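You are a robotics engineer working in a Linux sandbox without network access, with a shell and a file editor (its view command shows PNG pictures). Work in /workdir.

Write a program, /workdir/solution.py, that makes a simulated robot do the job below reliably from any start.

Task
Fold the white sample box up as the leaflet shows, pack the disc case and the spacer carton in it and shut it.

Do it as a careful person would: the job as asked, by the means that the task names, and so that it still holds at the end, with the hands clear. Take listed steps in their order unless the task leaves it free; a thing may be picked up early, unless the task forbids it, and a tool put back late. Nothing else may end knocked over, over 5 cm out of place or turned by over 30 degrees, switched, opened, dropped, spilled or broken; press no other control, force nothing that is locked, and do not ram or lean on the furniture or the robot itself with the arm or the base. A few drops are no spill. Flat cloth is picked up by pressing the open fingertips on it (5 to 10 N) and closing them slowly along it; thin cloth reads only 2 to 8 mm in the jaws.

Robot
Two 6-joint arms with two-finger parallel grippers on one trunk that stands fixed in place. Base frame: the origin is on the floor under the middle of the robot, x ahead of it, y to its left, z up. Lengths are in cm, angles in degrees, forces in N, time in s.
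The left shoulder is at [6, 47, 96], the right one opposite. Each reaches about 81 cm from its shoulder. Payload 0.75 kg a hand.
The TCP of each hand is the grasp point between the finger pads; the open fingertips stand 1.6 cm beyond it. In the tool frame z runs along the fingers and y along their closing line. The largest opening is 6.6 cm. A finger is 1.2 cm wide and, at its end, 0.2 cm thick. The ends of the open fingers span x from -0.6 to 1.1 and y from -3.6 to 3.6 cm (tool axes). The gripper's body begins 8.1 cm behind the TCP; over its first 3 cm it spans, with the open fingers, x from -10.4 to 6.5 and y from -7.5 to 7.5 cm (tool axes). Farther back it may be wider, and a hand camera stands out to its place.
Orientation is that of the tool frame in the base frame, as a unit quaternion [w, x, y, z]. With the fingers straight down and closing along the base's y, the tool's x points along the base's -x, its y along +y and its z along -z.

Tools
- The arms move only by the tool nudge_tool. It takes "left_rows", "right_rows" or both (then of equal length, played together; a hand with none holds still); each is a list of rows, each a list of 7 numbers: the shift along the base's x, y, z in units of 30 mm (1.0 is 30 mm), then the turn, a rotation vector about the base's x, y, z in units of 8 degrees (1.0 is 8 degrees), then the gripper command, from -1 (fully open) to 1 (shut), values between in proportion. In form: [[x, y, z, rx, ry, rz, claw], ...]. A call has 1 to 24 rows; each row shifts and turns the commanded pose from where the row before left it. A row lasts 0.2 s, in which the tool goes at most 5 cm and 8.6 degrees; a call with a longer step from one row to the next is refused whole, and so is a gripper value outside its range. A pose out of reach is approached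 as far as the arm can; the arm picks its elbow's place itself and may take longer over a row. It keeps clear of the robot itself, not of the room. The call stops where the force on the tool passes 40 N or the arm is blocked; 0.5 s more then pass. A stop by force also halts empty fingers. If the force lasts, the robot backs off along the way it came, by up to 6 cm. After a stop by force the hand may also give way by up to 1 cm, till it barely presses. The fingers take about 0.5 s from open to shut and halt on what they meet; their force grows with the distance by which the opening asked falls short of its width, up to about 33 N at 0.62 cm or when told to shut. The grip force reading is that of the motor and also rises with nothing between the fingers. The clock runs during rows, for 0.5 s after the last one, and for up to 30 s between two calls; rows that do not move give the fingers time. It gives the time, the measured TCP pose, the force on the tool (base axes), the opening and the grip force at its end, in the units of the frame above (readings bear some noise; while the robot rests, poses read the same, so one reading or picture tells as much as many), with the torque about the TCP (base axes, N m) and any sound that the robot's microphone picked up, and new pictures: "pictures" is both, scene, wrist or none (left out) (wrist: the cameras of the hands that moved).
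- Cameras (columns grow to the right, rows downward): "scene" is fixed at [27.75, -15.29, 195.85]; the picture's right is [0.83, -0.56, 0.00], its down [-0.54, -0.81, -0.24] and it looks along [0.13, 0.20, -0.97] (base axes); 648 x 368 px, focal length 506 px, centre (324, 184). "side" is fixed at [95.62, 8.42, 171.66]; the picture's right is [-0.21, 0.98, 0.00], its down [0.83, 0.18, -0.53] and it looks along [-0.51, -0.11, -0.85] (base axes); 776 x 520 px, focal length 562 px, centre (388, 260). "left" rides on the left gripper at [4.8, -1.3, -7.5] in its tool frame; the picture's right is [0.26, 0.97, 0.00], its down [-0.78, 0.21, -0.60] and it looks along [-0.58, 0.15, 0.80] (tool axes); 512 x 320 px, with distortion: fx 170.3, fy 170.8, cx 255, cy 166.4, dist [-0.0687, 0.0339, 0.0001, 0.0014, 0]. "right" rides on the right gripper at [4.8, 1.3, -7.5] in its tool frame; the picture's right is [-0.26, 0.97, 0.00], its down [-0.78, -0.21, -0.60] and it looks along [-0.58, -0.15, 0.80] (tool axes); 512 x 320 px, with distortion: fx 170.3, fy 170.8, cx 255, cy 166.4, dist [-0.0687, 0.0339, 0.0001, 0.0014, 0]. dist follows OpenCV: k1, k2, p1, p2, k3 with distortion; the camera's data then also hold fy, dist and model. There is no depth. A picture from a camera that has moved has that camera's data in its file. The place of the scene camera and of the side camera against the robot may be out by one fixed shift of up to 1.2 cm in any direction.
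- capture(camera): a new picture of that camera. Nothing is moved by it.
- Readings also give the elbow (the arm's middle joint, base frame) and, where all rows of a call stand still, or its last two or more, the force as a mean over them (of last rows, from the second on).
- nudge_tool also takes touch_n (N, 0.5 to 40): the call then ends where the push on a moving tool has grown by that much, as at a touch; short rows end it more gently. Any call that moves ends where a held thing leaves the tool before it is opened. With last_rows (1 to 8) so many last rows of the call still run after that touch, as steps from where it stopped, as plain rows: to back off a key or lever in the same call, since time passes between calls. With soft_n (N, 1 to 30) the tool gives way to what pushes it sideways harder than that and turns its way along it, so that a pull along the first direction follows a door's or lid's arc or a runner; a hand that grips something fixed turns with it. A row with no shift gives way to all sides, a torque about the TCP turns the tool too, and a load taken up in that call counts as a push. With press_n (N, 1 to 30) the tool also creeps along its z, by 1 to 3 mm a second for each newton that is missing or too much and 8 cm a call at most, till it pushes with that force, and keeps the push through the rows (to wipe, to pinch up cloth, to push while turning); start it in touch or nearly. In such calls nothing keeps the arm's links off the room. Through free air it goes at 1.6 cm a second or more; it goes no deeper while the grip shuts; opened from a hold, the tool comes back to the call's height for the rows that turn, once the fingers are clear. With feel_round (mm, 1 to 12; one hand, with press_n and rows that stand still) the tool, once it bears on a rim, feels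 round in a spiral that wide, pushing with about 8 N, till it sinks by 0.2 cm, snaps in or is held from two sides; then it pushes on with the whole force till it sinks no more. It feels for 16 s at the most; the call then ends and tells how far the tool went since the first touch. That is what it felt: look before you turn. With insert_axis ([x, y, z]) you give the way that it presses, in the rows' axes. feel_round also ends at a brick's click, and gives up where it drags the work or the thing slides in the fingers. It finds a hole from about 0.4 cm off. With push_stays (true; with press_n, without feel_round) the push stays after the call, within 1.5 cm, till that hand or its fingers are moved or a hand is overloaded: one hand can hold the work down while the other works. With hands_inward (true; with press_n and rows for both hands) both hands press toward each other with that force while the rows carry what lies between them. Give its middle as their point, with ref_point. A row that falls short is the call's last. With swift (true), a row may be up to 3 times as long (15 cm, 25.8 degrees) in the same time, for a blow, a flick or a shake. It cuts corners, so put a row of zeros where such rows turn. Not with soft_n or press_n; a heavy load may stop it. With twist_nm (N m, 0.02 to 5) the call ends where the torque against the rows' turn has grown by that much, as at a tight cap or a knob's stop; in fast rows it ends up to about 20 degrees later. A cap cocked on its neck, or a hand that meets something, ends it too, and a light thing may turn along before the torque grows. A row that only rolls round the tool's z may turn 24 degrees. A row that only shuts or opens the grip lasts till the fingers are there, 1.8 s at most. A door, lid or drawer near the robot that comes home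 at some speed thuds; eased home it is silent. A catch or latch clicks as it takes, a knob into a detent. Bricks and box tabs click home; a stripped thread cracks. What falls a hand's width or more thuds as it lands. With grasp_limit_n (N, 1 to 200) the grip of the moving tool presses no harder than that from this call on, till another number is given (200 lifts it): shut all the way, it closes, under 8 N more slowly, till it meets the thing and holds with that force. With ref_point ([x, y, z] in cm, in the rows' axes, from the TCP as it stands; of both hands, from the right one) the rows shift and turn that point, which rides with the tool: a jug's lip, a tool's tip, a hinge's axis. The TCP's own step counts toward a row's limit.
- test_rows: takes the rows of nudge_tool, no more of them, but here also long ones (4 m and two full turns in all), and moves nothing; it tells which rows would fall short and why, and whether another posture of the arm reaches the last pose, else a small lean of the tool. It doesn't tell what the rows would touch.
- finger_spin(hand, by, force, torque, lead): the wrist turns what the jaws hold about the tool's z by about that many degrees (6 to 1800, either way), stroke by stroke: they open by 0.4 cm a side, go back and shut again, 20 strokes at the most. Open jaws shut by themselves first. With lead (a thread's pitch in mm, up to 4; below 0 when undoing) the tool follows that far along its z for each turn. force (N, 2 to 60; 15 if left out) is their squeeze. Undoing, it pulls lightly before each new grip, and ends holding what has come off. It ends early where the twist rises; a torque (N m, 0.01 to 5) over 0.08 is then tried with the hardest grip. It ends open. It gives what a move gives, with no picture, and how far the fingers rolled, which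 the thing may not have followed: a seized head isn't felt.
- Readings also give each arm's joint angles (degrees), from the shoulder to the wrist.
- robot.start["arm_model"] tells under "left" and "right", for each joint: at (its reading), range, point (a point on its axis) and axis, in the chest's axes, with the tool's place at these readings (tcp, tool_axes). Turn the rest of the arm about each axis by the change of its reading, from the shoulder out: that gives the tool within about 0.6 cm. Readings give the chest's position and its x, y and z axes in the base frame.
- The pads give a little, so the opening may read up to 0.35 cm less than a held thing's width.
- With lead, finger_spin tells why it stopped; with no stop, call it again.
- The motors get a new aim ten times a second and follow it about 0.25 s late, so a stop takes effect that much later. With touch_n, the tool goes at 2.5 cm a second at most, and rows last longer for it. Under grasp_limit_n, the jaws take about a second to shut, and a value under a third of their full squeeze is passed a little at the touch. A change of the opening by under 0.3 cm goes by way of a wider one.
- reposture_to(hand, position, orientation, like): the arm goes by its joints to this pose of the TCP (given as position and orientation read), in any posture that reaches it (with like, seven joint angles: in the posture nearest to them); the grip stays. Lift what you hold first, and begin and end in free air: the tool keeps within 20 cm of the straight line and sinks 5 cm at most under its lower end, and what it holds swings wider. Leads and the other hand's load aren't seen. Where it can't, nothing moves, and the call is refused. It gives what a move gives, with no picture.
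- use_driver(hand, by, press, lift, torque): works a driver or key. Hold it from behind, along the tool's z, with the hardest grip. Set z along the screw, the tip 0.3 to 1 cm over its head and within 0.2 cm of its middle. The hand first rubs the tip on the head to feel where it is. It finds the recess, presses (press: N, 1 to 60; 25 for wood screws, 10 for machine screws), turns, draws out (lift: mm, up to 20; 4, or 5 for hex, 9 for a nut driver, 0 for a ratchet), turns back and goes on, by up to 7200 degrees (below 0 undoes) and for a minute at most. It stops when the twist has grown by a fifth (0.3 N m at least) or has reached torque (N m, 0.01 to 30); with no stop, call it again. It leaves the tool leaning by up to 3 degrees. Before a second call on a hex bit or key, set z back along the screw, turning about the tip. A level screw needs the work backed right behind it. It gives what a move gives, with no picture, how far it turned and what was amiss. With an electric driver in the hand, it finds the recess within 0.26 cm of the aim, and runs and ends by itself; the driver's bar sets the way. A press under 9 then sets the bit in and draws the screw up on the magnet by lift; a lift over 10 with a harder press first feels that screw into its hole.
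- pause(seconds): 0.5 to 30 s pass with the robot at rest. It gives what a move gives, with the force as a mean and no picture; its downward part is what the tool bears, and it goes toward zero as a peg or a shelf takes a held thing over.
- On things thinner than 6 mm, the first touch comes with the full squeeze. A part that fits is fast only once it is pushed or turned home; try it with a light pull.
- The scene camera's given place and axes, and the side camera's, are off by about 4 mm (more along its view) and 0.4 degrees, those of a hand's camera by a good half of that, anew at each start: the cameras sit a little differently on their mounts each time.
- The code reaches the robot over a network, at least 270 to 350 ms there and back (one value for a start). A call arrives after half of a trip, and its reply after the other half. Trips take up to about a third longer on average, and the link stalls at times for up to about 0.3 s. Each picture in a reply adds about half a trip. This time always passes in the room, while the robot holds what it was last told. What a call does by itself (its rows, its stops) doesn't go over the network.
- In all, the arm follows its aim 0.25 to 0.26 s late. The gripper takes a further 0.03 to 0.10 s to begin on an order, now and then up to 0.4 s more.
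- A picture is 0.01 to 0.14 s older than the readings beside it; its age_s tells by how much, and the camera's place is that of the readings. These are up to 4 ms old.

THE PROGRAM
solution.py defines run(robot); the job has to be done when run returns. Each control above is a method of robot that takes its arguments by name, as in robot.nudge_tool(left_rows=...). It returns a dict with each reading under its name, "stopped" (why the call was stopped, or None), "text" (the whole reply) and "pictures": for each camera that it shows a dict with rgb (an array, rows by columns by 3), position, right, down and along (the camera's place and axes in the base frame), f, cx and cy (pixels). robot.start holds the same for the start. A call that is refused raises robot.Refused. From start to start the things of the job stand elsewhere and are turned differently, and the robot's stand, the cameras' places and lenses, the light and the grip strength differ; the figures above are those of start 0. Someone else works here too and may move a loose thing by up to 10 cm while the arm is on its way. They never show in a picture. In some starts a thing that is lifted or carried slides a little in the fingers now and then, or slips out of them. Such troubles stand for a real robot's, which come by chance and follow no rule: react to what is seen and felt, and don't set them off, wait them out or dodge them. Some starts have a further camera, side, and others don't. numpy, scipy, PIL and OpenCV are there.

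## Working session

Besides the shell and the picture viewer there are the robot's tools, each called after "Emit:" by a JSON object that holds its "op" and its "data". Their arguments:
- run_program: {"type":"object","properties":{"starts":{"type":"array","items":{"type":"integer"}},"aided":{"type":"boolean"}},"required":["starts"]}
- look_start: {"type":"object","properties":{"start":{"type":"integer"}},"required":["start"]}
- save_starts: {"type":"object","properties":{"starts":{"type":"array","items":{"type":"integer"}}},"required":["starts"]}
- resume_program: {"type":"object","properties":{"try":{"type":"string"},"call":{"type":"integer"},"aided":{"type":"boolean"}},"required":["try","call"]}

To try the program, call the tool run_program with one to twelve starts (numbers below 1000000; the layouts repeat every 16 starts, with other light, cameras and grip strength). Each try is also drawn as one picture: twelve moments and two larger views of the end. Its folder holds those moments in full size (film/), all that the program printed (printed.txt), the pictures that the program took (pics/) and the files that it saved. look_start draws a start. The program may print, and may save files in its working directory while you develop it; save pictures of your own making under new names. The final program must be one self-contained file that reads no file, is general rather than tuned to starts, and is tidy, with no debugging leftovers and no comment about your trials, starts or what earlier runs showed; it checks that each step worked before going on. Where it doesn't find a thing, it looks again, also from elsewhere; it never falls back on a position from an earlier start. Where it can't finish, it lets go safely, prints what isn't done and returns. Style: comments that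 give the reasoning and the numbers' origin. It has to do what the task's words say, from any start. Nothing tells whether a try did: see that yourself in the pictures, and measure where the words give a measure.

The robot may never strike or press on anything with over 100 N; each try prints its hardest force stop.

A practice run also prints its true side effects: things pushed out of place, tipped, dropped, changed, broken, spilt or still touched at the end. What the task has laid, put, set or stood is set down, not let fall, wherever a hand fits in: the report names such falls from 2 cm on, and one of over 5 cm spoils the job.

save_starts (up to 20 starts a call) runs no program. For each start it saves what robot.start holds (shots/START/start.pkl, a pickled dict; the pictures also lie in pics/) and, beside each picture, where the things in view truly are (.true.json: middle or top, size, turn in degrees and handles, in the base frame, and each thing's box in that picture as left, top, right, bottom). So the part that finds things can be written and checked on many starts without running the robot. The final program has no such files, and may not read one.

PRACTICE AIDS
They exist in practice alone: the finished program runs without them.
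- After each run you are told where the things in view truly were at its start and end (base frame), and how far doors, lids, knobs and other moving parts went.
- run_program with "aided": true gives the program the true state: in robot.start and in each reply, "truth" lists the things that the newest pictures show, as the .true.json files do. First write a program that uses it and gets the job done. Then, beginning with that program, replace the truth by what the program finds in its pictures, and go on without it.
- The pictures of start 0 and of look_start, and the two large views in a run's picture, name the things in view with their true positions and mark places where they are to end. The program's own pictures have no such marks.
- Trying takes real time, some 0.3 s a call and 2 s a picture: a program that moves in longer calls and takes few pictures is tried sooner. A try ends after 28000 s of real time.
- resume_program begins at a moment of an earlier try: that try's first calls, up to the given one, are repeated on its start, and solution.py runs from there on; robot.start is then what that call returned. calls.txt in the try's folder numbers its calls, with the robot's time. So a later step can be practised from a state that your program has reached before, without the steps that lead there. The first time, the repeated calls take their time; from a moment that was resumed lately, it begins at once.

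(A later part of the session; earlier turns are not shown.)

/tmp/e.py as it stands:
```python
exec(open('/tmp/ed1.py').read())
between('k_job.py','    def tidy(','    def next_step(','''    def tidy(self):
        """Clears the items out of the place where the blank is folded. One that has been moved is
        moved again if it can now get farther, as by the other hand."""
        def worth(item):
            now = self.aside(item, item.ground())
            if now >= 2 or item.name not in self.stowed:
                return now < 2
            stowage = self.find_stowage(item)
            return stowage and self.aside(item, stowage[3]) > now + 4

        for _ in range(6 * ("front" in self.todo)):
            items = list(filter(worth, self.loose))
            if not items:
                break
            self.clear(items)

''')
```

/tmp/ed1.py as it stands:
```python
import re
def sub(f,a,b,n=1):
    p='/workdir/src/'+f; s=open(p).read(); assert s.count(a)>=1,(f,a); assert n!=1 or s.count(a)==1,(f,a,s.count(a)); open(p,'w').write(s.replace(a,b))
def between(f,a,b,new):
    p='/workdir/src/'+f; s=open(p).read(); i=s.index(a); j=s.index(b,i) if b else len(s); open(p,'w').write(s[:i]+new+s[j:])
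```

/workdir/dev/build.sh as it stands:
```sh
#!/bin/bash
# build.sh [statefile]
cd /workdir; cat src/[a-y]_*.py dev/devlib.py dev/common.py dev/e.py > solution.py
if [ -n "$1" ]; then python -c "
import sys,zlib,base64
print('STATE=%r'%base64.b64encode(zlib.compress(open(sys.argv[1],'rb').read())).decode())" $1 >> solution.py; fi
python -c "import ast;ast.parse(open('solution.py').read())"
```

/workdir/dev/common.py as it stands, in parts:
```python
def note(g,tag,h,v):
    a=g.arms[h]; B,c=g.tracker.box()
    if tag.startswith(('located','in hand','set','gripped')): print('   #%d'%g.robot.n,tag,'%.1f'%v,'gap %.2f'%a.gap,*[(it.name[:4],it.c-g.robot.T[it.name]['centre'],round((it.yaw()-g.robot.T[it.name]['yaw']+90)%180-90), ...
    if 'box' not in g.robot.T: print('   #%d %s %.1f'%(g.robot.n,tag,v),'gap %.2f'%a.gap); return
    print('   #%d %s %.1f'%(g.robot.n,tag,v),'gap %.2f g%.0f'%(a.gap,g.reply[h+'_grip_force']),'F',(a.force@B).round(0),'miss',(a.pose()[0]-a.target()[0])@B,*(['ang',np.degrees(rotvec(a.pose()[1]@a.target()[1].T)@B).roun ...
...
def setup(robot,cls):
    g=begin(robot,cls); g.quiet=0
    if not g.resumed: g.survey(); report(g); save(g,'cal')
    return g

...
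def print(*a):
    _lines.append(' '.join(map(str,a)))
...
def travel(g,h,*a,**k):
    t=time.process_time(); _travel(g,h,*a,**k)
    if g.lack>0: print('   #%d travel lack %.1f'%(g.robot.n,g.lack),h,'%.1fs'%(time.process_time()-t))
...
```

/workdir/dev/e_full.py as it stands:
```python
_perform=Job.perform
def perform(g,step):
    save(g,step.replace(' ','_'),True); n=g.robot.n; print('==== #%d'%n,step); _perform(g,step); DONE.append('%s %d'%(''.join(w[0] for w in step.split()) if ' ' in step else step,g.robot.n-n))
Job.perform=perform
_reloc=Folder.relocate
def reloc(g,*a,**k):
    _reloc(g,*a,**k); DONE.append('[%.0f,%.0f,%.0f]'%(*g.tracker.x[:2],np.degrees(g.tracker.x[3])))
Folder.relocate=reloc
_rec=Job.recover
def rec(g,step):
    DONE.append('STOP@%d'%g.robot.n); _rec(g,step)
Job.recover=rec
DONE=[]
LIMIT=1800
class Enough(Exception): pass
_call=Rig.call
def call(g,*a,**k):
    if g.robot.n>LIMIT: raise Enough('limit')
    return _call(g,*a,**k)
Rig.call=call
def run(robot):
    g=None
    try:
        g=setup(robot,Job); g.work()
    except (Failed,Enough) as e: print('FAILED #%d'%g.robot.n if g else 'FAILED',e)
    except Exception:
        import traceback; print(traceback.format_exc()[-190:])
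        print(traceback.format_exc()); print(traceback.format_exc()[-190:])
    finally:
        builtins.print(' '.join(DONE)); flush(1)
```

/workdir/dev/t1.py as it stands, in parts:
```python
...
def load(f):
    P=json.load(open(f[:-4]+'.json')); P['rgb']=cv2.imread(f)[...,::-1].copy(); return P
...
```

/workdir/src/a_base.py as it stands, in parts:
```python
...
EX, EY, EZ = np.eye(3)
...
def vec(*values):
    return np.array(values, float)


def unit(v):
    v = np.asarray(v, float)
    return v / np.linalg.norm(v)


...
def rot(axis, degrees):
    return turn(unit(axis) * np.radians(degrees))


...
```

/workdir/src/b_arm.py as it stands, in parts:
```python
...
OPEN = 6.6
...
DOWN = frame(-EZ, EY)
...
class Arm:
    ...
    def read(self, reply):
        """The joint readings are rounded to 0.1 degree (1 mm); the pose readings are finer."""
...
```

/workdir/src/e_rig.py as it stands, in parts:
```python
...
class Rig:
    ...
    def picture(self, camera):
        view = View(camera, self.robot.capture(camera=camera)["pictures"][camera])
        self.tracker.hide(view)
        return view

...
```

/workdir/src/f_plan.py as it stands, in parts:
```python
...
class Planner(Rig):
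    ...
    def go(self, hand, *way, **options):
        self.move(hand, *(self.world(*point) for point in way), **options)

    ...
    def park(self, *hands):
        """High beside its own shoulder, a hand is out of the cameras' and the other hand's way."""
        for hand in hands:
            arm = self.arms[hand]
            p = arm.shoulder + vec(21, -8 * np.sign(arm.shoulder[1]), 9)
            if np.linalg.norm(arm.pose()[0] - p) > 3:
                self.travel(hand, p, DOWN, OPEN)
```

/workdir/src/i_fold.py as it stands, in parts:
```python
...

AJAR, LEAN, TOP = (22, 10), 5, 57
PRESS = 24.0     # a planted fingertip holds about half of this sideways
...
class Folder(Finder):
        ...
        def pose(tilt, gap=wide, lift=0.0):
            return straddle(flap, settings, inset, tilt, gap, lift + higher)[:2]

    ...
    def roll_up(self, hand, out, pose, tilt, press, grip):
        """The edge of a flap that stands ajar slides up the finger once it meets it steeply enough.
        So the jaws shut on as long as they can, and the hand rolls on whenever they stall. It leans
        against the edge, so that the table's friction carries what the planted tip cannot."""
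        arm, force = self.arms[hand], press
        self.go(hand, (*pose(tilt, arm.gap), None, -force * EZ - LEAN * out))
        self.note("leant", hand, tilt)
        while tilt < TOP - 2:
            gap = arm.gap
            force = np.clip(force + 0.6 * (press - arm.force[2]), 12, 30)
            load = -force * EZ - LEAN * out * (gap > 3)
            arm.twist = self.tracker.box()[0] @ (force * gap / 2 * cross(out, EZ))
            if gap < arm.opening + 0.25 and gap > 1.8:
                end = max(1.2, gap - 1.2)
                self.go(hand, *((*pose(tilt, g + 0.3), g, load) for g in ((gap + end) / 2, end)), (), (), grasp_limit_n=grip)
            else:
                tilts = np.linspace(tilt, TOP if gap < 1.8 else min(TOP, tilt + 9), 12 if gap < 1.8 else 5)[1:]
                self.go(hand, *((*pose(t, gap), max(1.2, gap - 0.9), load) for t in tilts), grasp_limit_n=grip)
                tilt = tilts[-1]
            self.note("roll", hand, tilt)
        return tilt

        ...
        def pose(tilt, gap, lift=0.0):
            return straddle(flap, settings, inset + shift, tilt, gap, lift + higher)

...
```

Emit:
{"op": "resume_program", "data": {"try": "086_start159", "call": 257, "aided": true}}

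```text
start 159: the program ran to its end; ended at 551 s after 20 calls; force stops 0; side effects: flatbox left back ear is still touched; picture: runs/091_start159/film.png
truly, at the start (base frame, cm): white sample box middle [30.5, 13.5, 74.1], turned 59.0 degrees; disc case middle [48.2, -5.1, 75.1], turned -160.0 degrees; white sample box inside top [30.4, 13.6, 74.3], turned 59.0 degrees; spacer carton middle [58.5, -9.1, 75.1], turned -130.0 degrees; white sample box right side middle [36.6, 23.6, 74.1], turned to 0.0 degrees (shut 90.0, open 0.0); white sample box right front ear middle [46.6, 17.4, 74.1], turned to -0.0 degrees (shut 90.0, open 0.0); white sample box front wall middle [40.5, 7.5, 74.1], turned to -0.0 degrees (shut 90.0, open 0.0); white sample box wall top middle [43.0, 6.0, 74.1], turned to -0.0 degrees (shut 90.0, open 0.0); white sample box inner wall middle [45.4, 4.5, 74.1], turned to -0.0 degrees (shut 90.0, open 0.0); white sample box right back ear middle [26.6, 29.6, 74.1], turned to 0.0 degrees (shut 90.0, open 0.0); white sample box back wall middle [20.5, 19.6, 74.1], turned to -0.0 degrees (shut 90.0, open 0.0); white sample box left side middle [24.4, 3.5, 74.1], turned to 0.0 degrees (shut 90.0, open 0.0); white sample box left front ear middle [34.5, -2.6, 74.1], turned to -0.0 degrees (shut 90.0, open 0.0); leaflet middle [54.9, 40.6, 87.3], turned -53.0 degrees; white sample box right lid wing middle [16.2, 34.8, 74.1], turned to 0.0 degrees (shut 90.0, open 0.0); white sample box lid middle [10.9, 25.5, 74.1], turned to 0.0 degrees (shut 90.0, open 0.0)
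truly, at the end (base frame, cm): white sample box middle [32.1, 16.6, 74.1], turned 59.0 degrees; disc case middle [66.0, -18.9, 75.1], turned -180.0 degrees; white sample box inside top [32.0, 16.7, 74.3], turned 59.0 degrees; spacer carton middle [56.5, -31.0, 75.1], turned 134.0 degrees; white sample box left side middle [26.9, 7.9, 76.5], turned to 66.8 degrees (shut 90.0, open 0.0); white sample box left front ear middle [36.9, 1.8, 76.5], turned to 0.0 degrees (shut 90.0, open 0.0); white sample box front wall middle [42.2, 10.5, 74.2], turned to 0.3 degrees (shut 90.0, open 0.0); white sample box wall top middle [44.6, 9.0, 74.2], turned to -0.1 degrees (shut 90.0, open 0.0); white sample box inner wall middle [47.1, 7.6, 74.2], turned to -0.0 degrees (shut 90.0, open 0.0); white sample box back wall middle [22.1, 22.7, 74.2], turned to 0.6 degrees (shut 90.0, open 0.0); white sample box right side middle [38.2, 26.6, 74.2], turned to 0.1 degrees (shut 90.0, open 0.0); white sample box right front ear middle [48.2, 20.5, 74.2], turned to 0.9 degrees (shut 90.0, open 0.0); white sample box right back ear middle [28.2, 32.7, 74.2], turned to 0.2 degrees (shut 90.0, open 0.0); white sample box lid middle [12.5, 28.5, 74.2], turned to -0.7 degrees (shut 90.0, open 0.0); white sample box right lid wing middle [17.8, 37.8, 74.2], turned to 0.0 degrees (shut 90.0, open 0.0); leaflet middle [54.9, 40.6, 87.3], turned -53.0 degrees
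truly, parts that move: white sample box right side turns from 90 (shut) to 0 (open) degrees: 0 at the start, 0 to 0.1 on the way, 0.1 at the end; white sample box right front ear turns from 90 (shut) to 0 (open) degrees: -0 at the start, -0 to 1 on the way, 0.9 at the end; white sample box front wall turns from 90 (shut) to 0 (open) degrees: -0 at the start, -0 to 0.4 on the way, 0.3 at the end; white sample box wall top turns from 90 (shut) to 0 (open) degrees: -0 at the start, -0.1 to -0 on the way, -0.1 at the end; white sample box inner wall turns from 90 (shut) to 0 (open) degrees: -0 at the start, -0 to -0 on the way, -0 at the end; white sample box right back ear turns from 90 (shut) to 0 (open) degrees: 0 at the start, 0 to 0.2 on the way, 0.2 at the end; white sample box back wall turns from 90 (shut) to 0 (open) degrees: -0 at the start, -0 to 0.7 on the way, 0.6 at the end; white sample box left side turns from 90 (shut) to 0 (open) degrees: 0 at the start, 0 to 69 on the way, 66.8 at the end
#257 chose ('left', (np.float64(-5.25), 0, -1))
 #265 planted 0.07 22.0 gap 6.55 g0 F [-1. -1. 20.] miss [ 0.03 -0.01 0.01] LS=26 box 32.2 16.0 0
 #266 shut 5.9 gap 5.81 g7 F [-1. 0. 19.] miss [-0.31 -0.01 0.06] LS=27 box 32.2 16.0 0
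 #267 leant 3.0 gap 5.77 g4 F [-7. -2. 22.] miss [-0.03 -0.02 -0.03] LS=27 box 32.2 16.1 0
 #268 roll 12.0 gap 5.54 g11 F [-6. -0. 19.] miss [-0.03 -0.03 -0.05] ang [-0.5 -1.7 -0.8] T [ 17. -39. 20.] LS=38 box 32.2 16.1 0
 #269 roll 21.0 gap 5.54 g10 F [-9. -3. 21.] miss [-0.16 0.04 -0.02] ang [-1.5 -2.6 -2.3] T [ -19. -121. 26.] LS=45 box 32.2 16.1 0
 #270 roll 30.0 gap 5.62 g10 F [-11. -7. 27.] miss [-0.23 0.09 -0.01] ang [-1.8 -3.5 -3.5] T [ 16. -160. 22.] LS=50 box 32.2 16.1 0
 #271 roll 39.0 gap 5.38 g7 F [-11. -8. 20.] miss [-0.22 0.11 -0.04] ang [-1.8 -3.2 -3. ] T [ 18. -46. 2.] LS=58 box 32.2 16.1 0
 #272 roll 48.0 gap 4.68 g8 F [-14. -11. 18.] miss [-0.69 0.19 -0.15] ang [-0.6 -3.3 -2.3] T [ 18. -78. 62.] LS=60 box 32.1 16.5 0
 #273 roll 48.0 gap 4.68 g8 F [-15. -8. 33.] miss [-1.17 0.2 0.45] ang [-0.7 -3.3 -2.3] T [ 27. -105. 51.] LS=60 box 32.1 16.6 0
 #274 roll 57.0 gap 4.64 g8 F [-11. -8. 24.] miss [-0.82 0.21 0.14] ang [-1. -2.9 -2.7] T [ -4. -131. 41.] LS=69 box 32.1 16.6 0
#277 measured left side guess 47 seen 66.8+-0.7 true 66.8; fit 0.99 121 box off [ 1.26 -0.5 ] -0.7
[-5. 1. 1.]
```

```bash
cd /workdir; python3 - <<'E'
exec(open('/tmp/ed1.py').read())
sub('i_fold.py','AJAR, LEAN, TOP = (22, 10), 5, 57','AJAR, LEAN, TOP = (22, 10), 5, 52')
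between('i_fold.py','''            if gap < arm.opening + 0.25 and gap > 1.8:''','''            self.note("roll"''','''            tilts = np.linspace(tilt, min(TOP, tilt + 7), 5)[1:]
            self.go(hand, *((*pose(t, gap), max(1.2, gap - 0.35), load) for t in tilts), grasp_limit_n=np.interp(tilt, (15, 40), (grip, 3)))
            tilt = tilts[-1]
''')
E
dev/ajar runs/086_start159/state_257.pkl 'left side' 26 11 6
```

```text
(no output)
```

Emit:
{"op": "resume_program", "data": {"try": "086_start159", "call": 257, "aided": true}}

```text
start 159: the program ran to its end; ended at 547 s after 19 calls; force stops 1, the hardest at 40 N; side effects: flatbox is still touched; picture: runs/092_start159/film.png
truly, at the start (base frame, cm): white sample box middle [30.5, 13.5, 74.1], turned 59.0 degrees; disc case middle [48.2, -5.1, 75.1], turned -160.0 degrees; white sample box inside top [30.4, 13.6, 74.3], turned 59.0 degrees; spacer carton middle [58.5, -9.1, 75.1], turned -130.0 degrees; white sample box right side middle [36.6, 23.6, 74.1], turned to 0.0 degrees (shut 90.0, open 0.0); white sample box right front ear middle [46.6, 17.4, 74.1], turned to -0.0 degrees (shut 90.0, open 0.0); white sample box front wall middle [40.5, 7.5, 74.1], turned to -0.0 degrees (shut 90.0, open 0.0); white sample box wall top middle [43.0, 6.0, 74.1], turned to -0.0 degrees (shut 90.0, open 0.0); white sample box inner wall middle [45.4, 4.5, 74.1], turned to -0.0 degrees (shut 90.0, open 0.0); white sample box right back ear middle [26.6, 29.6, 74.1], turned to 0.0 degrees (shut 90.0, open 0.0); white sample box back wall middle [20.5, 19.6, 74.1], turned to -0.0 degrees (shut 90.0, open 0.0); white sample box left side middle [24.4, 3.5, 74.1], turned to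 0.0 degrees (shut 90.0, open 0.0); white sample box left front ear middle [34.5, -2.6, 74.1], turned to -0.0 degrees (shut 90.0, open 0.0); leaflet middle [54.9, 40.6, 87.3], turned -53.0 degrees; white sample box right lid wing middle [16.2, 34.8, 74.1], turned to 0.0 degrees (shut 90.0, open 0.0); white sample box lid middle [10.9, 25.5, 74.1], turned to 0.0 degrees (shut 90.0, open 0.0)
truly, at the end (base frame, cm): white sample box middle [32.2, 17.1, 74.1], turned 59.0 degrees; disc case middle [66.0, -18.9, 75.1], turned -180.0 degrees; white sample box inside top [32.1, 17.2, 74.3], turned 59.0 degrees; spacer carton middle [56.5, -31.0, 75.1], turned 134.0 degrees; white sample box left side middle [26.3, 7.3, 75.4], turned to 29.9 degrees (shut 90.0, open 0.0); white sample box left front ear middle [36.4, 1.3, 75.4], turned to 0.0 degrees (shut 90.0, open 0.0); white sample box front wall middle [42.3, 11.0, 74.2], turned to 0.7 degrees (shut 90.0, open 0.0); white sample box wall top middle [44.7, 9.6, 74.2], turned to -0.1 degrees (shut 90.0, open 0.0); white sample box inner wall middle [47.2, 8.1, 74.2], turned to -0.0 degrees (shut 90.0, open 0.0); white sample box back wall middle [22.2, 23.1, 74.2], turned to 0.3 degrees (shut 90.0, open 0.0); white sample box right side middle [38.2, 27.1, 74.2], turned to 0.0 degrees (shut 90.0, open 0.0); white sample box right front ear middle [48.3, 21.1, 74.2], turned to 0.9 degrees (shut 90.0, open 0.0); white sample box right back ear middle [28.2, 33.1, 74.2], turned to 0.2 degrees (shut 90.0, open 0.0); white sample box lid middle [12.6, 28.9, 74.2], turned to -0.3 degrees (shut 90.0, open 0.0); white sample box right lid wing middle [17.8, 38.3, 74.2], turned to 0.0 degrees (shut 90.0, open 0.0); leaflet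 middle [54.9, 40.6, 87.3], turned -53.0 degrees
truly, parts that move: white sample box right side turns from 90 (shut) to 0 (open) degrees: 0 at the start, 0 to 0 on the way, 0 at the end; white sample box right front ear turns from 90 (shut) to 0 (open) degrees: -0 at the start, -0 to 1 on the way, 0.9 at the end; white sample box front wall turns from 90 (shut) to 0 (open) degrees: -0 at the start, -0 to 0.7 on the way, 0.7 at the end; white sample box wall top turns from 90 (shut) to 0 (open) degrees: -0 at the start, -0.1 to -0 on the way, -0.1 at the end; white sample box inner wall turns from 90 (shut) to 0 (open) degrees: -0 at the start, -0 to -0 on the way, -0 at the end; white sample box right back ear turns from 90 (shut) to 0 (open) degrees: 0 at the start, 0 to 0.2 on the way, 0.2 at the end; white sample box back wall turns from 90 (shut) to 0 (open) degrees: -0 at the start, -0 to 0.3 on the way, 0.3 at the end; white sample box left side turns from 90 (shut) to 0 (open) degrees: 0 at the start, 0 to 56.6 on the way, 29.9 at the end
#257 chose ('left', (np.float64(-5.25), 0, -1))
 #265 planted 0.07 26.0 gap 6.55 g0 F [-2. -2. 22.] miss [-0.02 0.01 -0.01] LS=26 box 32.2 16.1 0
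 #266 shut 5.9 gap 5.77 g6 F [-1. 0. 22.] miss [-0.32 -0.02 0.04] LS=26 box 32.2 16.1 0
 #267 leant 3.0 gap 5.69 g8 F [-7. -0. 24.] miss [-0.05 -0.02 -0.05] LS=26 box 32.2 16.1 0
 #268 roll 10.0 gap 5.58 g10 F [-6. -1. 23.] miss [-0.01 -0.02 -0.05] ang [-1. -1.6 -0.9] T [ -3. -46. 20.] LS=36 box 32.2 16.1 0
 #269 roll 17.0 gap 5.50 g7 F [-11. -3. 25.] miss [-0.05 -0.01 -0.08] ang [-1.2 -2.8 -1.4] T [ -3. -103. 36.] LS=43 box 32.2 16.1 0
 #270 roll 24.0 gap 5.54 g11 F [-11. -4. 27.] miss [-0.14 0.04 -0.05] ang [-1.8 -3.6 -2.3] T [ -3. -157. 39.] LS=47 box 32.2 16.1 0
 #271 roll 31.0 gap 5.66 g6 F [-13. -8. 32.] miss [-0.16 0.12 -0.04] ang [-2.1 -4. -3.4] T [ 16. -164. 21.] LS=50 box 32.2 16.2 0
 #272 roll 38.0 gap 5.58 g4 F [-12. -7. 26.] miss [-0.09 0.11 -0.06] ang [-2.2 -4.2 -3.6] T [ -6. -172. 39.] LS=57 box 32.2 16.2 0
 #273 stopped in row 6 (left hand): the held thing left the tool; the commanded pose is now the measured one
 #273 roll 45.0 gap 5.19 g0 F [1. 1. 5.] miss [-0.23 0.3 -0.1 ] ang [-1.7 -4.1 -3.4] T [ -8. -16. 1.] LS=30 box 32.2 17.1 0
 #276 stopped in row 6 (left hand): the force on the tool passed its limit at 40 N (the readings are from after the stop); the commanded pose is now t
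FAILED stopped in row 6 (left hand): the force on the tool passed its limit at 40 N (the readings are from after the stop); the commanded pose is now 
[-8. 11. -3.]
```

```bash
cd /workdir; ls runs/091_start159/film runs/091_start159/pics | tr '\n' ' '
```

```text
runs/091_start159/film: 00_512s.png 01_512s.png 02_512s.png 03_540s.png 04_540s.png 05_540s.png 06_540s.png 07_540s.png 08_540s.png 09_551s.png 10_551s.png 11_551s.png  runs/091_start159/pics: 300_left.json 300_left.png 304_left.json 304_left.png 306_left.json 306_left.png 321_left.json 321_left.png 
```

View /workdir/runs/091_start159/film.png

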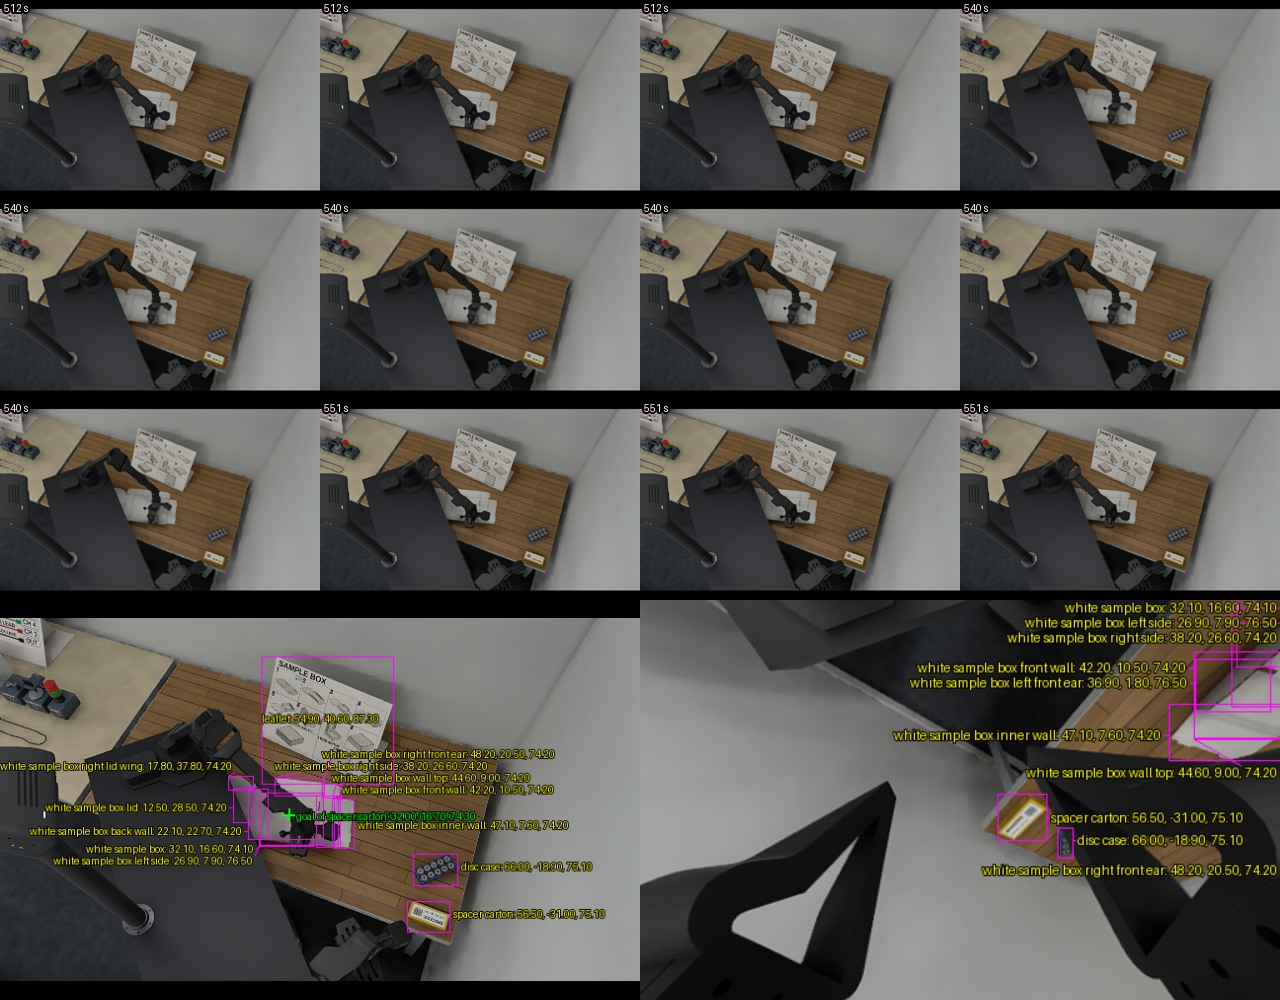

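```bash
cd /workdir; cat dev/e_full.py > dev/e.py; cat >> dev/e.py <<'EOF'
def run(robot):
    g=setup(robot,Job)
    g.park('left')
    for p,yaw,lean in (((40,-12,80),150,25),((44,-2,80),150,25),((30,-22,80),100,25)):
        for s in (lean,0,-lean):
            try:
                g.travel('right',vec(*p),rot(EZ,yaw)@DOWN@rot(EY,-s),OPEN); g.picture('right'); builtins.print(p,s); break
            except Failed as e: builtins.print(e)
EOF
dev/build.sh runs/086_start159/state_257.pkl
```

```text
(no output)
```

Emit:
{"op": "resume_program", "data": {"try": "086_start159", "call": 257}}

```text
start 159: the program ran to its end; ended at 536 s after 8 calls; force stops 0; side effects: none; picture: runs/093_start159/film.png
truly, at the start (base frame, cm): white sample box middle [30.5, 13.5, 74.1], turned 59.0 degrees; disc case middle [48.2, -5.1, 75.1], turned -160.0 degrees; white sample box inside top [30.4, 13.6, 74.3], turned 59.0 degrees; spacer carton middle [58.5, -9.1, 75.1], turned -130.0 degrees; white sample box right side middle [36.6, 23.6, 74.1], turned to 0.0 degrees (shut 90.0, open 0.0); white sample box right front ear middle [46.6, 17.4, 74.1], turned to -0.0 degrees (shut 90.0, open 0.0); white sample box front wall middle [40.5, 7.5, 74.1], turned to -0.0 degrees (shut 90.0, open 0.0); white sample box wall top middle [43.0, 6.0, 74.1], turned to -0.0 degrees (shut 90.0, open 0.0); white sample box inner wall middle [45.4, 4.5, 74.1], turned to -0.0 degrees (shut 90.0, open 0.0); white sample box right back ear middle [26.6, 29.6, 74.1], turned to 0.0 degrees (shut 90.0, open 0.0); white sample box back wall middle [20.5, 19.6, 74.1], turned to -0.0 degrees (shut 90.0, open 0.0); white sample box left side middle [24.4, 3.5, 74.1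], turned to 0.0 degrees (shut 90.0, open 0.0); white sample box left front ear middle [34.5, -2.6, 74.1], turned to -0.0 degrees (shut 90.0, open 0.0); leaflet middle [54.9, 40.6, 87.3], turned -53.0 degrees; white sample box right lid wing middle [16.2, 34.8, 74.1], turned to 0.0 degrees (shut 90.0, open 0.0); white sample box lid middle [10.9, 25.5, 74.1], turned to 0.0 degrees (shut 90.0, open 0.0)
truly, at the end (base frame, cm): white sample box middle [32.2, 16.0, 74.1], turned 57.0 degrees; disc case middle [66.0, -18.9, 75.1], turned -180.0 degrees; white sample box inside top [32.0, 16.1, 74.3], turned 57.0 degrees; spacer carton middle [56.5, -31.0, 75.1], turned 134.0 degrees; white sample box left front ear middle [35.8, 0.0, 75.3], turned to 0.0 degrees (shut 90.0, open 0.0); white sample box left side middle [26.0, 6.4, 75.3], turned to 26.0 degrees (shut 90.0, open 0.0); white sample box right back ear middle [28.8, 32.2, 74.2], turned to 0.2 degrees (shut 90.0, open 0.0); white sample box right lid wing middle [18.5, 37.7, 74.2], turned to 0.0 degrees (shut 90.0, open 0.0); white sample box inner wall middle [46.8, 6.5, 74.2], turned to -0.0 degrees (shut 90.0, open 0.0); white sample box wall top middle [44.4, 8.1, 74.2], turned to -0.0 degrees (shut 90.0, open 0.0); white sample box front wall middle [42.0, 9.7, 74.2], turned to 0.4 degrees (shut 90.0, open 0.0); white sample box lid middle [12.9, 28.5, 74.2], turned to -0.3 degrees (shut 90.0, open 0.0); white sample box back wall middle [22.3, 22.4, 74.2], turned to 0.2 degrees (shut 90.0, open 0.0); leaflet middle [54.9, 40.6, 87.3], turned -53.0 degrees; white sample box right side middle [38.6, 25.9, 74.2], turned to 0.0 degrees (shut 90.0, open 0.0); white sample box right front ear middle [48.4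, 19.5, 74.2], turned to 1.0 degrees (shut 90.0, open 0.0)
truly, parts that move: white sample box right side turns from 90 (shut) to 0 (open) degrees: 0 at the start, 0 to 0 on the way, 0 at the end; white sample box right front ear turns from 90 (shut) to 0 (open) degrees: -0 at the start, -0 to 1 on the way, 1 at the end; white sample box front wall turns from 90 (shut) to 0 (open) degrees: -0 at the start, -0 to 0.4 on the way, 0.4 at the end; white sample box wall top turns from 90 (shut) to 0 (open) degrees: -0 at the start, -0 to -0 on the way, -0 at the end; white sample box inner wall turns from 90 (shut) to 0 (open) degrees: -0 at the start, -0 to -0 on the way, -0 at the end; white sample box right back ear turns from 90 (shut) to 0 (open) degrees: 0 at the start, 0 to 0.2 on the way, 0.2 at the end; white sample box back wall turns from 90 (shut) to 0 (open) degrees: -0 at the start, -0 to 0.2 on the way, 0.2 at the end; white sample box left side turns from 90 (shut) to 0 (open) degrees: 0 at the start, 0 to 26 on the way, 26 at the end
(40, -12, 80) 25
a pose is out of the right arm's reach
(44, -2, 80) 0
(30, -22, 80) 25
```

```bash
cd /workdir; python3 - <<'E'
exec(open('/workdir/dev/head.py').read())
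ims=[]
for f in sorted(glob.glob('/workdir/runs/093_start159/pics/*_right.png'))[-3:]:
    im=cv2.imread(f).astype(float); im=(255*(im/255)**0.5).astype('u1'); ims.append(cv2.resize(im,None,fx=1.5,fy=1.5,interpolation=cv2.INTER_CUBIC)); print(f,json.load(open(f[:-4]+'.json')))
cv2.imwrite('/workdir/dev/a.png',np.vstack([np.hstack(ims[:2]),np.hstack([ims[2],0*ims[2]])]))
E
```

```text
/workdir/runs/093_start159/pics/304_right.png {'position': [45.5, -16.26, 86.59], 'right': [-0.6449, -0.756, 0.1119], 'down': [-0.32, 0.4, 0.8589], 'along': [-0.694, 0.5181, -0.4998], 'f': 170.3, 'cx': 255.0, 'cy': 166.4, 'fy': 170.8, 'dist': [-0.0687, 0.0339, 0.0001, 0.0014, 0], 'model': 'radial', 'age_s': 0.031}
/workdir/runs/093_start159/pics/306_right.png {'position': [46.16, -4.34, 89.41], 'right': [-0.6742, -0.7385, 0.0076], 'down': [-0.6018, 0.5553, 0.5739], 'along': [-0.4281, 0.3823, -0.8188], 'f': 170.3, 'cx': 255.0, 'cy': 166.4, 'fy': 170.8, 'dist': [-0.0687, 0.0339, 0.0001, 0.0014, 0], 'model': 'radial', 'age_s': 0.045}
/workdir/runs/093_start159/pics/308_right.png {'position': [29.84, -29.43, 86.31], 'right': [-0.9952, -0.0038, 0.0981], 'down': [0.0833, 0.4958, 0.8644], 'along': [-0.0519, 0.8684, -0.4931], 'f': 170.3, 'cx': 255.0, 'cy': 166.4, 'fy': 170.8, 'dist': [-0.0687, 0.0339, 0.0001, 0.0014, 0], 'model': 'radial', 'age_s': 0.038}
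```

View /workdir/dev/a.png

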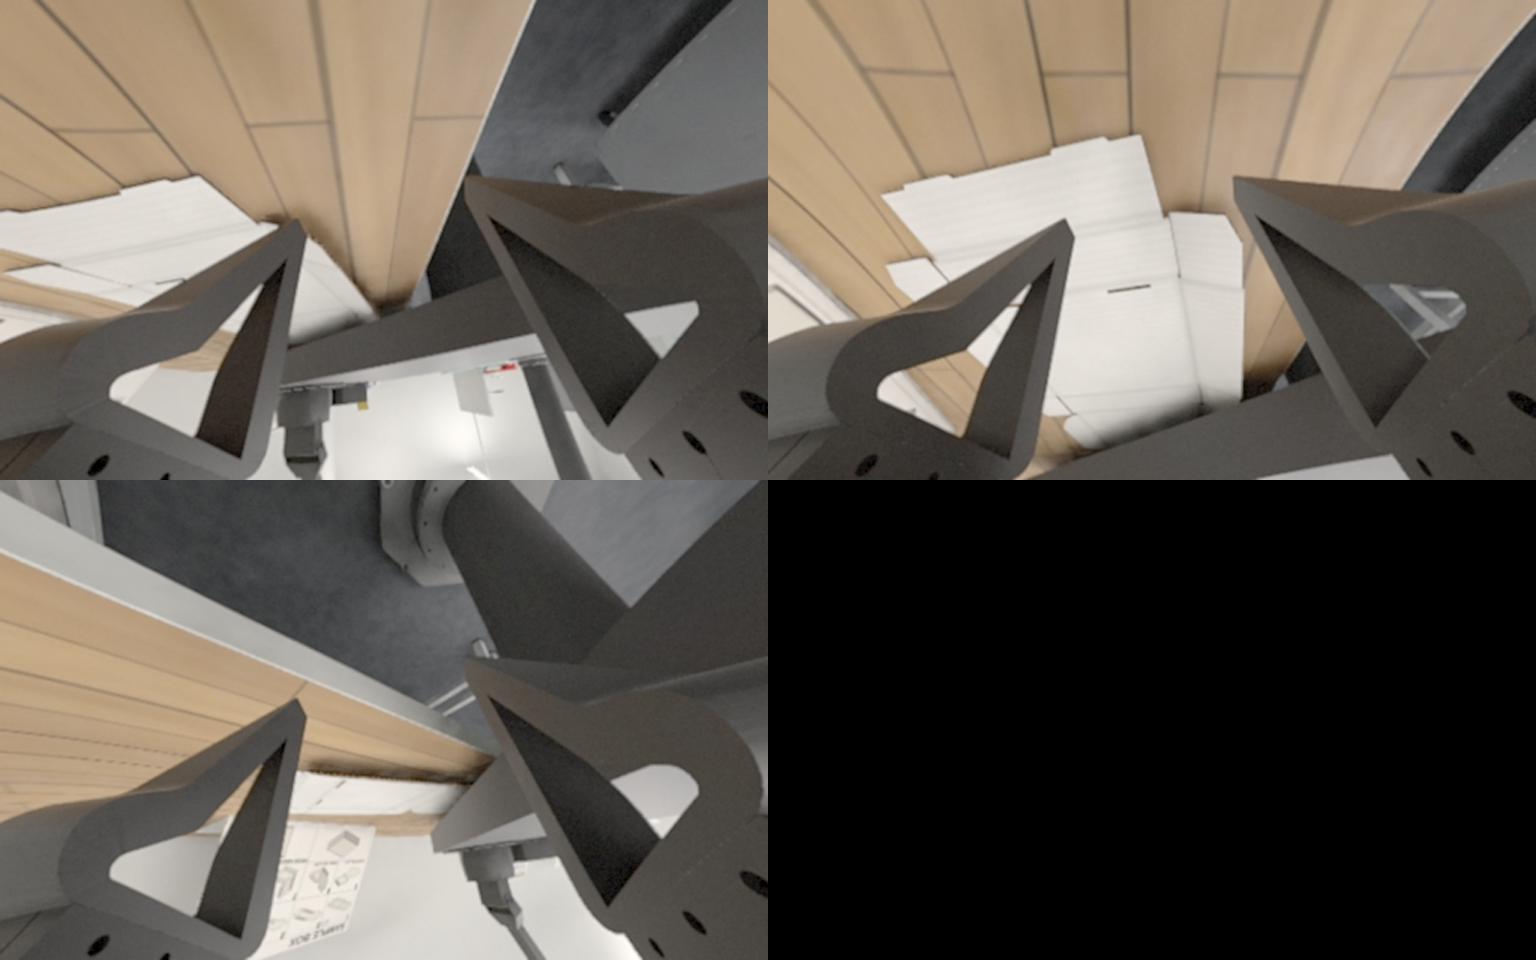

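```bash
cd /workdir; python3 - <<'E'
exec(open('/workdir/dev/head.py').read())
def ray(f,u,v):
    j=json.load(open('/workdir/runs/093_start159/pics/%s_right.json'%f)); K=np.array([[j['f'],0,j['cx']],[0,j['fy'],j['cy']],[0,0,1]])
    x=cv2.undistortPoints(np.array([[[(u+.5)/1.5-.5,(v+.5)/1.5-.5]]],float),K,np.array(j['dist']))[0,0]
    return np.array(j['position']),x[0]*np.array(j['right'])+x[1]*np.array(j['down'])+np.array(j['along'])
for name,obs in (('lower',[('304',288,348),('304',500,280),('306',1075-768,455),('306',1335-768,372),('308',432,828-480),('308',495,757-480)]),('upper',[('304',285,380),('304',540,333),('306',1230-768,478),('306',1390-768,455),('308',436,852-480),('308',535,803-480)])):
    A=[];b=[]
    for f,u,v in obs:
        p,d=ray(f,u,v); n=unit(np.array([-d[2],d[0]])); A.append(n); b.append(n@p[[0,2]])
    A=np.array(A); b=np.array(b); s=np.linalg.lstsq(A,b,rcond=None)[0]; print(name,s,A@s-b)
E
grep -n "platform\|TRUNK\|column" src/*.py | cut -c1-200
```

```text
lower [15.27 75.86] [-0.14  0.58 -1.17  0.15  0.8  -0.21]
upper [17.37 82.84] [-0.71  0.4  -0.33  0.27  0.45 -0.08]
src/d_vision.py:23:        if name not in HANDS:       # the platform's top may shine
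src/f_plan.py:29:# The robot's own platform, which carries the arms, and the column under it.
src/f_plan.py:30:TRUNK = {"platform": Solid.block((60, 140, 8), vec(-10, 0, 88)), "column": Solid.block((22, 22, 84), vec(0, 0, 42))}
src/f_plan.py:63:        self.solids = dict(TRUNK)
src/h_find.py:157:            if out[0] > -0.95 or a[0] > 23:     # else it only passes out of sight, under the platform
```

```bash
cd /workdir; python3 - <<'E'
exec(open('/tmp/ed1.py').read())
sub('i_fold.py','AJAR, LEAN, TOP = (22, 10), 5, 52','AJAR, LEAN, TOP = (22, 10), 5, 40')
between('i_fold.py','''            tilts = np.linspace(tilt, min(TOP''','''            self.note("roll"''','''            if gap < arm.opening + 0.25 and gap > 1.8:
                end = max(1.2, gap - 1.2)
                self.go(hand, *((*pose(tilt, g + 0.3), g, load) for g in ((gap + end) / 2, end)), (), (), grasp_limit_n=grip)
            else:
                tilts = np.linspace(tilt, TOP if gap < 1.8 else min(TOP, tilt + 9), 12 if gap < 1.8 else 5)[1:]
                self.go(hand, *((*pose(t, gap), max(1.2, gap - 0.9), load) for t in tilts), grasp_limit_n=grip)
                tilt = tilts[-1]
''')
E
dev/ajar runs/086_start154/state_738.pkl 'tuck' 22 10 5 60
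```

```text
(no output)
```

Emit:
{"op": "resume_program", "data": {"try": "086_start154", "call": 738, "aided": true}}

```text
start 154: the program ran to its end; ended at 1584 s after 5 calls; force stops 0; side effects: none; picture: runs/094_start154/film.png
truly, at the start (base frame, cm): white sample box middle [38.2, 12.2, 74.1], turned 64.0 degrees; disc case middle [54.4, -17.8, 75.1], turned 141.0 degrees; white sample box inside top [38.0, 12.3, 74.3], turned 64.0 degrees; spacer carton middle [65.3, -11.6, 75.1], turned -88.0 degrees; white sample box back wall middle [27.6, 17.3, 74.1], turned to -0.0 degrees (shut 90.0, open 0.0); white sample box left side middle [33.1, 1.6, 74.1], turned to 0.0 degrees (shut 90.0, open 0.0); white sample box left back ear middle [22.6, 6.7, 74.1], turned to 0.0 degrees (shut 90.0, open 0.0); white sample box right side middle [43.3, 22.8, 74.1], turned to 0.0 degrees (shut 90.0, open 0.0); white sample box right back ear middle [32.8, 27.8, 74.1], turned to 0.0 degrees (shut 90.0, open 0.0); white sample box lid middle [17.5, 22.1, 74.1], turned to 0.0 degrees (shut 90.0, open 0.0); white sample box front wall middle [48.8, 7.1, 74.1], turned to -0.0 degrees (shut 90.0, open 0.0); white sample box left lid wing middle [12.6, 12.7, 74.1], turned to 0.0 degrees (shut 90.0, open 0.0); white sample box left front ear middle [43.7, -3.4, 74.1], turned to -0.0 degrees (shut 90.0, open 0.0); white sample box wall top middle [51.4, 5.9, 74.1], turned to -0.0 degrees (shut 90.0, open 0.0); white sample box right lid wing middle [21.9, 31.9, 74.1], turned to 0.0 degrees (shut 90.0, open 0.0); white sample box right front ear middle [53.9, 17.6, 74.1], turned to -0.0 degrees (shut 90.0, open 0.0)
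truly, at the end (base frame, cm): white sample box middle [42.6, -3.6, 74.1], turned 22.0 degrees; disc case middle [66.6, -28.3, 75.1], turned -120.0 degrees; white sample box inside top [42.5, -3.4, 74.3], turned 22.0 degrees; spacer carton middle [65.3, -11.6, 75.1], turned -88.0 degrees; white sample box lid flap middle [30.2, 27.7, 74.2], turned to -0.0 degrees (shut 90.0, open 0.0); white sample box lid middle [34.1, 17.7, 74.2], turned to -0.1 degrees (shut 90.0, open 0.0); white sample box left lid wing middle [24.1, 14.1, 74.2], turned to 0.2 degrees (shut 90.0, open 0.0); white sample box right lid wing middle [43.9, 22.0, 74.2], turned to 0.1 degrees (shut 90.0, open 0.0); leaflet middle [55.7, 42.2, 87.3], turned -49.0 degrees; white sample box back wall middle [38.3, 7.3, 74.2], turned to 0.1 degrees (shut 90.0, open 0.0); white sample box left back ear middle [33.3, 2.5, 76.8], turned to 85.3 degrees (shut 90.0, open 0.0); white sample box right back ear middle [45.2, 7.1, 76.7], turned to 87.4 degrees (shut 90.0, open 0.0); white sample box left side middle [34.0, -7.0, 76.7], turned to 88.5 degrees (shut 90.0, open 0.0); white sample box right side middle [51.1, -0.2, 76.7], turned to 89.0 degrees (shut 90.0, open 0.0); white sample box left front ear middle [40.0, -14.0, 76.8], turned to 90.9 degrees (shut 90.0, open 0.0)
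truly, parts that move: white sample box back wall turns from 90 (shut) to 0 (open) degrees: -0 at the start, -1.9 to 0.3 on the way, 0.1 at the end; white sample box left side turns from 90 (shut) to 0 (open) degrees: 0 at the start, 0 to 160.8 on the way, 88.5 at the end; white sample box left back ear turns from 90 (shut) to 0 (open) degrees: 0 at the start, -72.4 to 154.4 on the way, 85.3 at the end; white sample box right side turns from 90 (shut) to 0 (open) degrees: 0 at the start, 0 to 162.2 on the way, 89 at the end; white sample box right back ear turns from 90 (shut) to 0 (open) degrees: 0 at the start, -78.1 to 154.1 on the way, 87.4 at the end; white sample box lid turns from 90 (shut) to 0 (open) degrees: 0 at the start, -0.8 to 0.2 on the way, -0.1 at the end; white sample box front wall turns from 90 (shut) to 0 (open) degrees: -0 at the start, -0.3 to 0.8 on the way, 0 at the end; white sample box left lid wing turns from 90 (shut) to 0 (open) degrees: 0 at the start, 0 to 0.2 on the way, 0.2 at the end
#738 chose ('left', (np.float64(6.0), 8, 1))
FAILED the box has moved
[5. 8. 2.]
```

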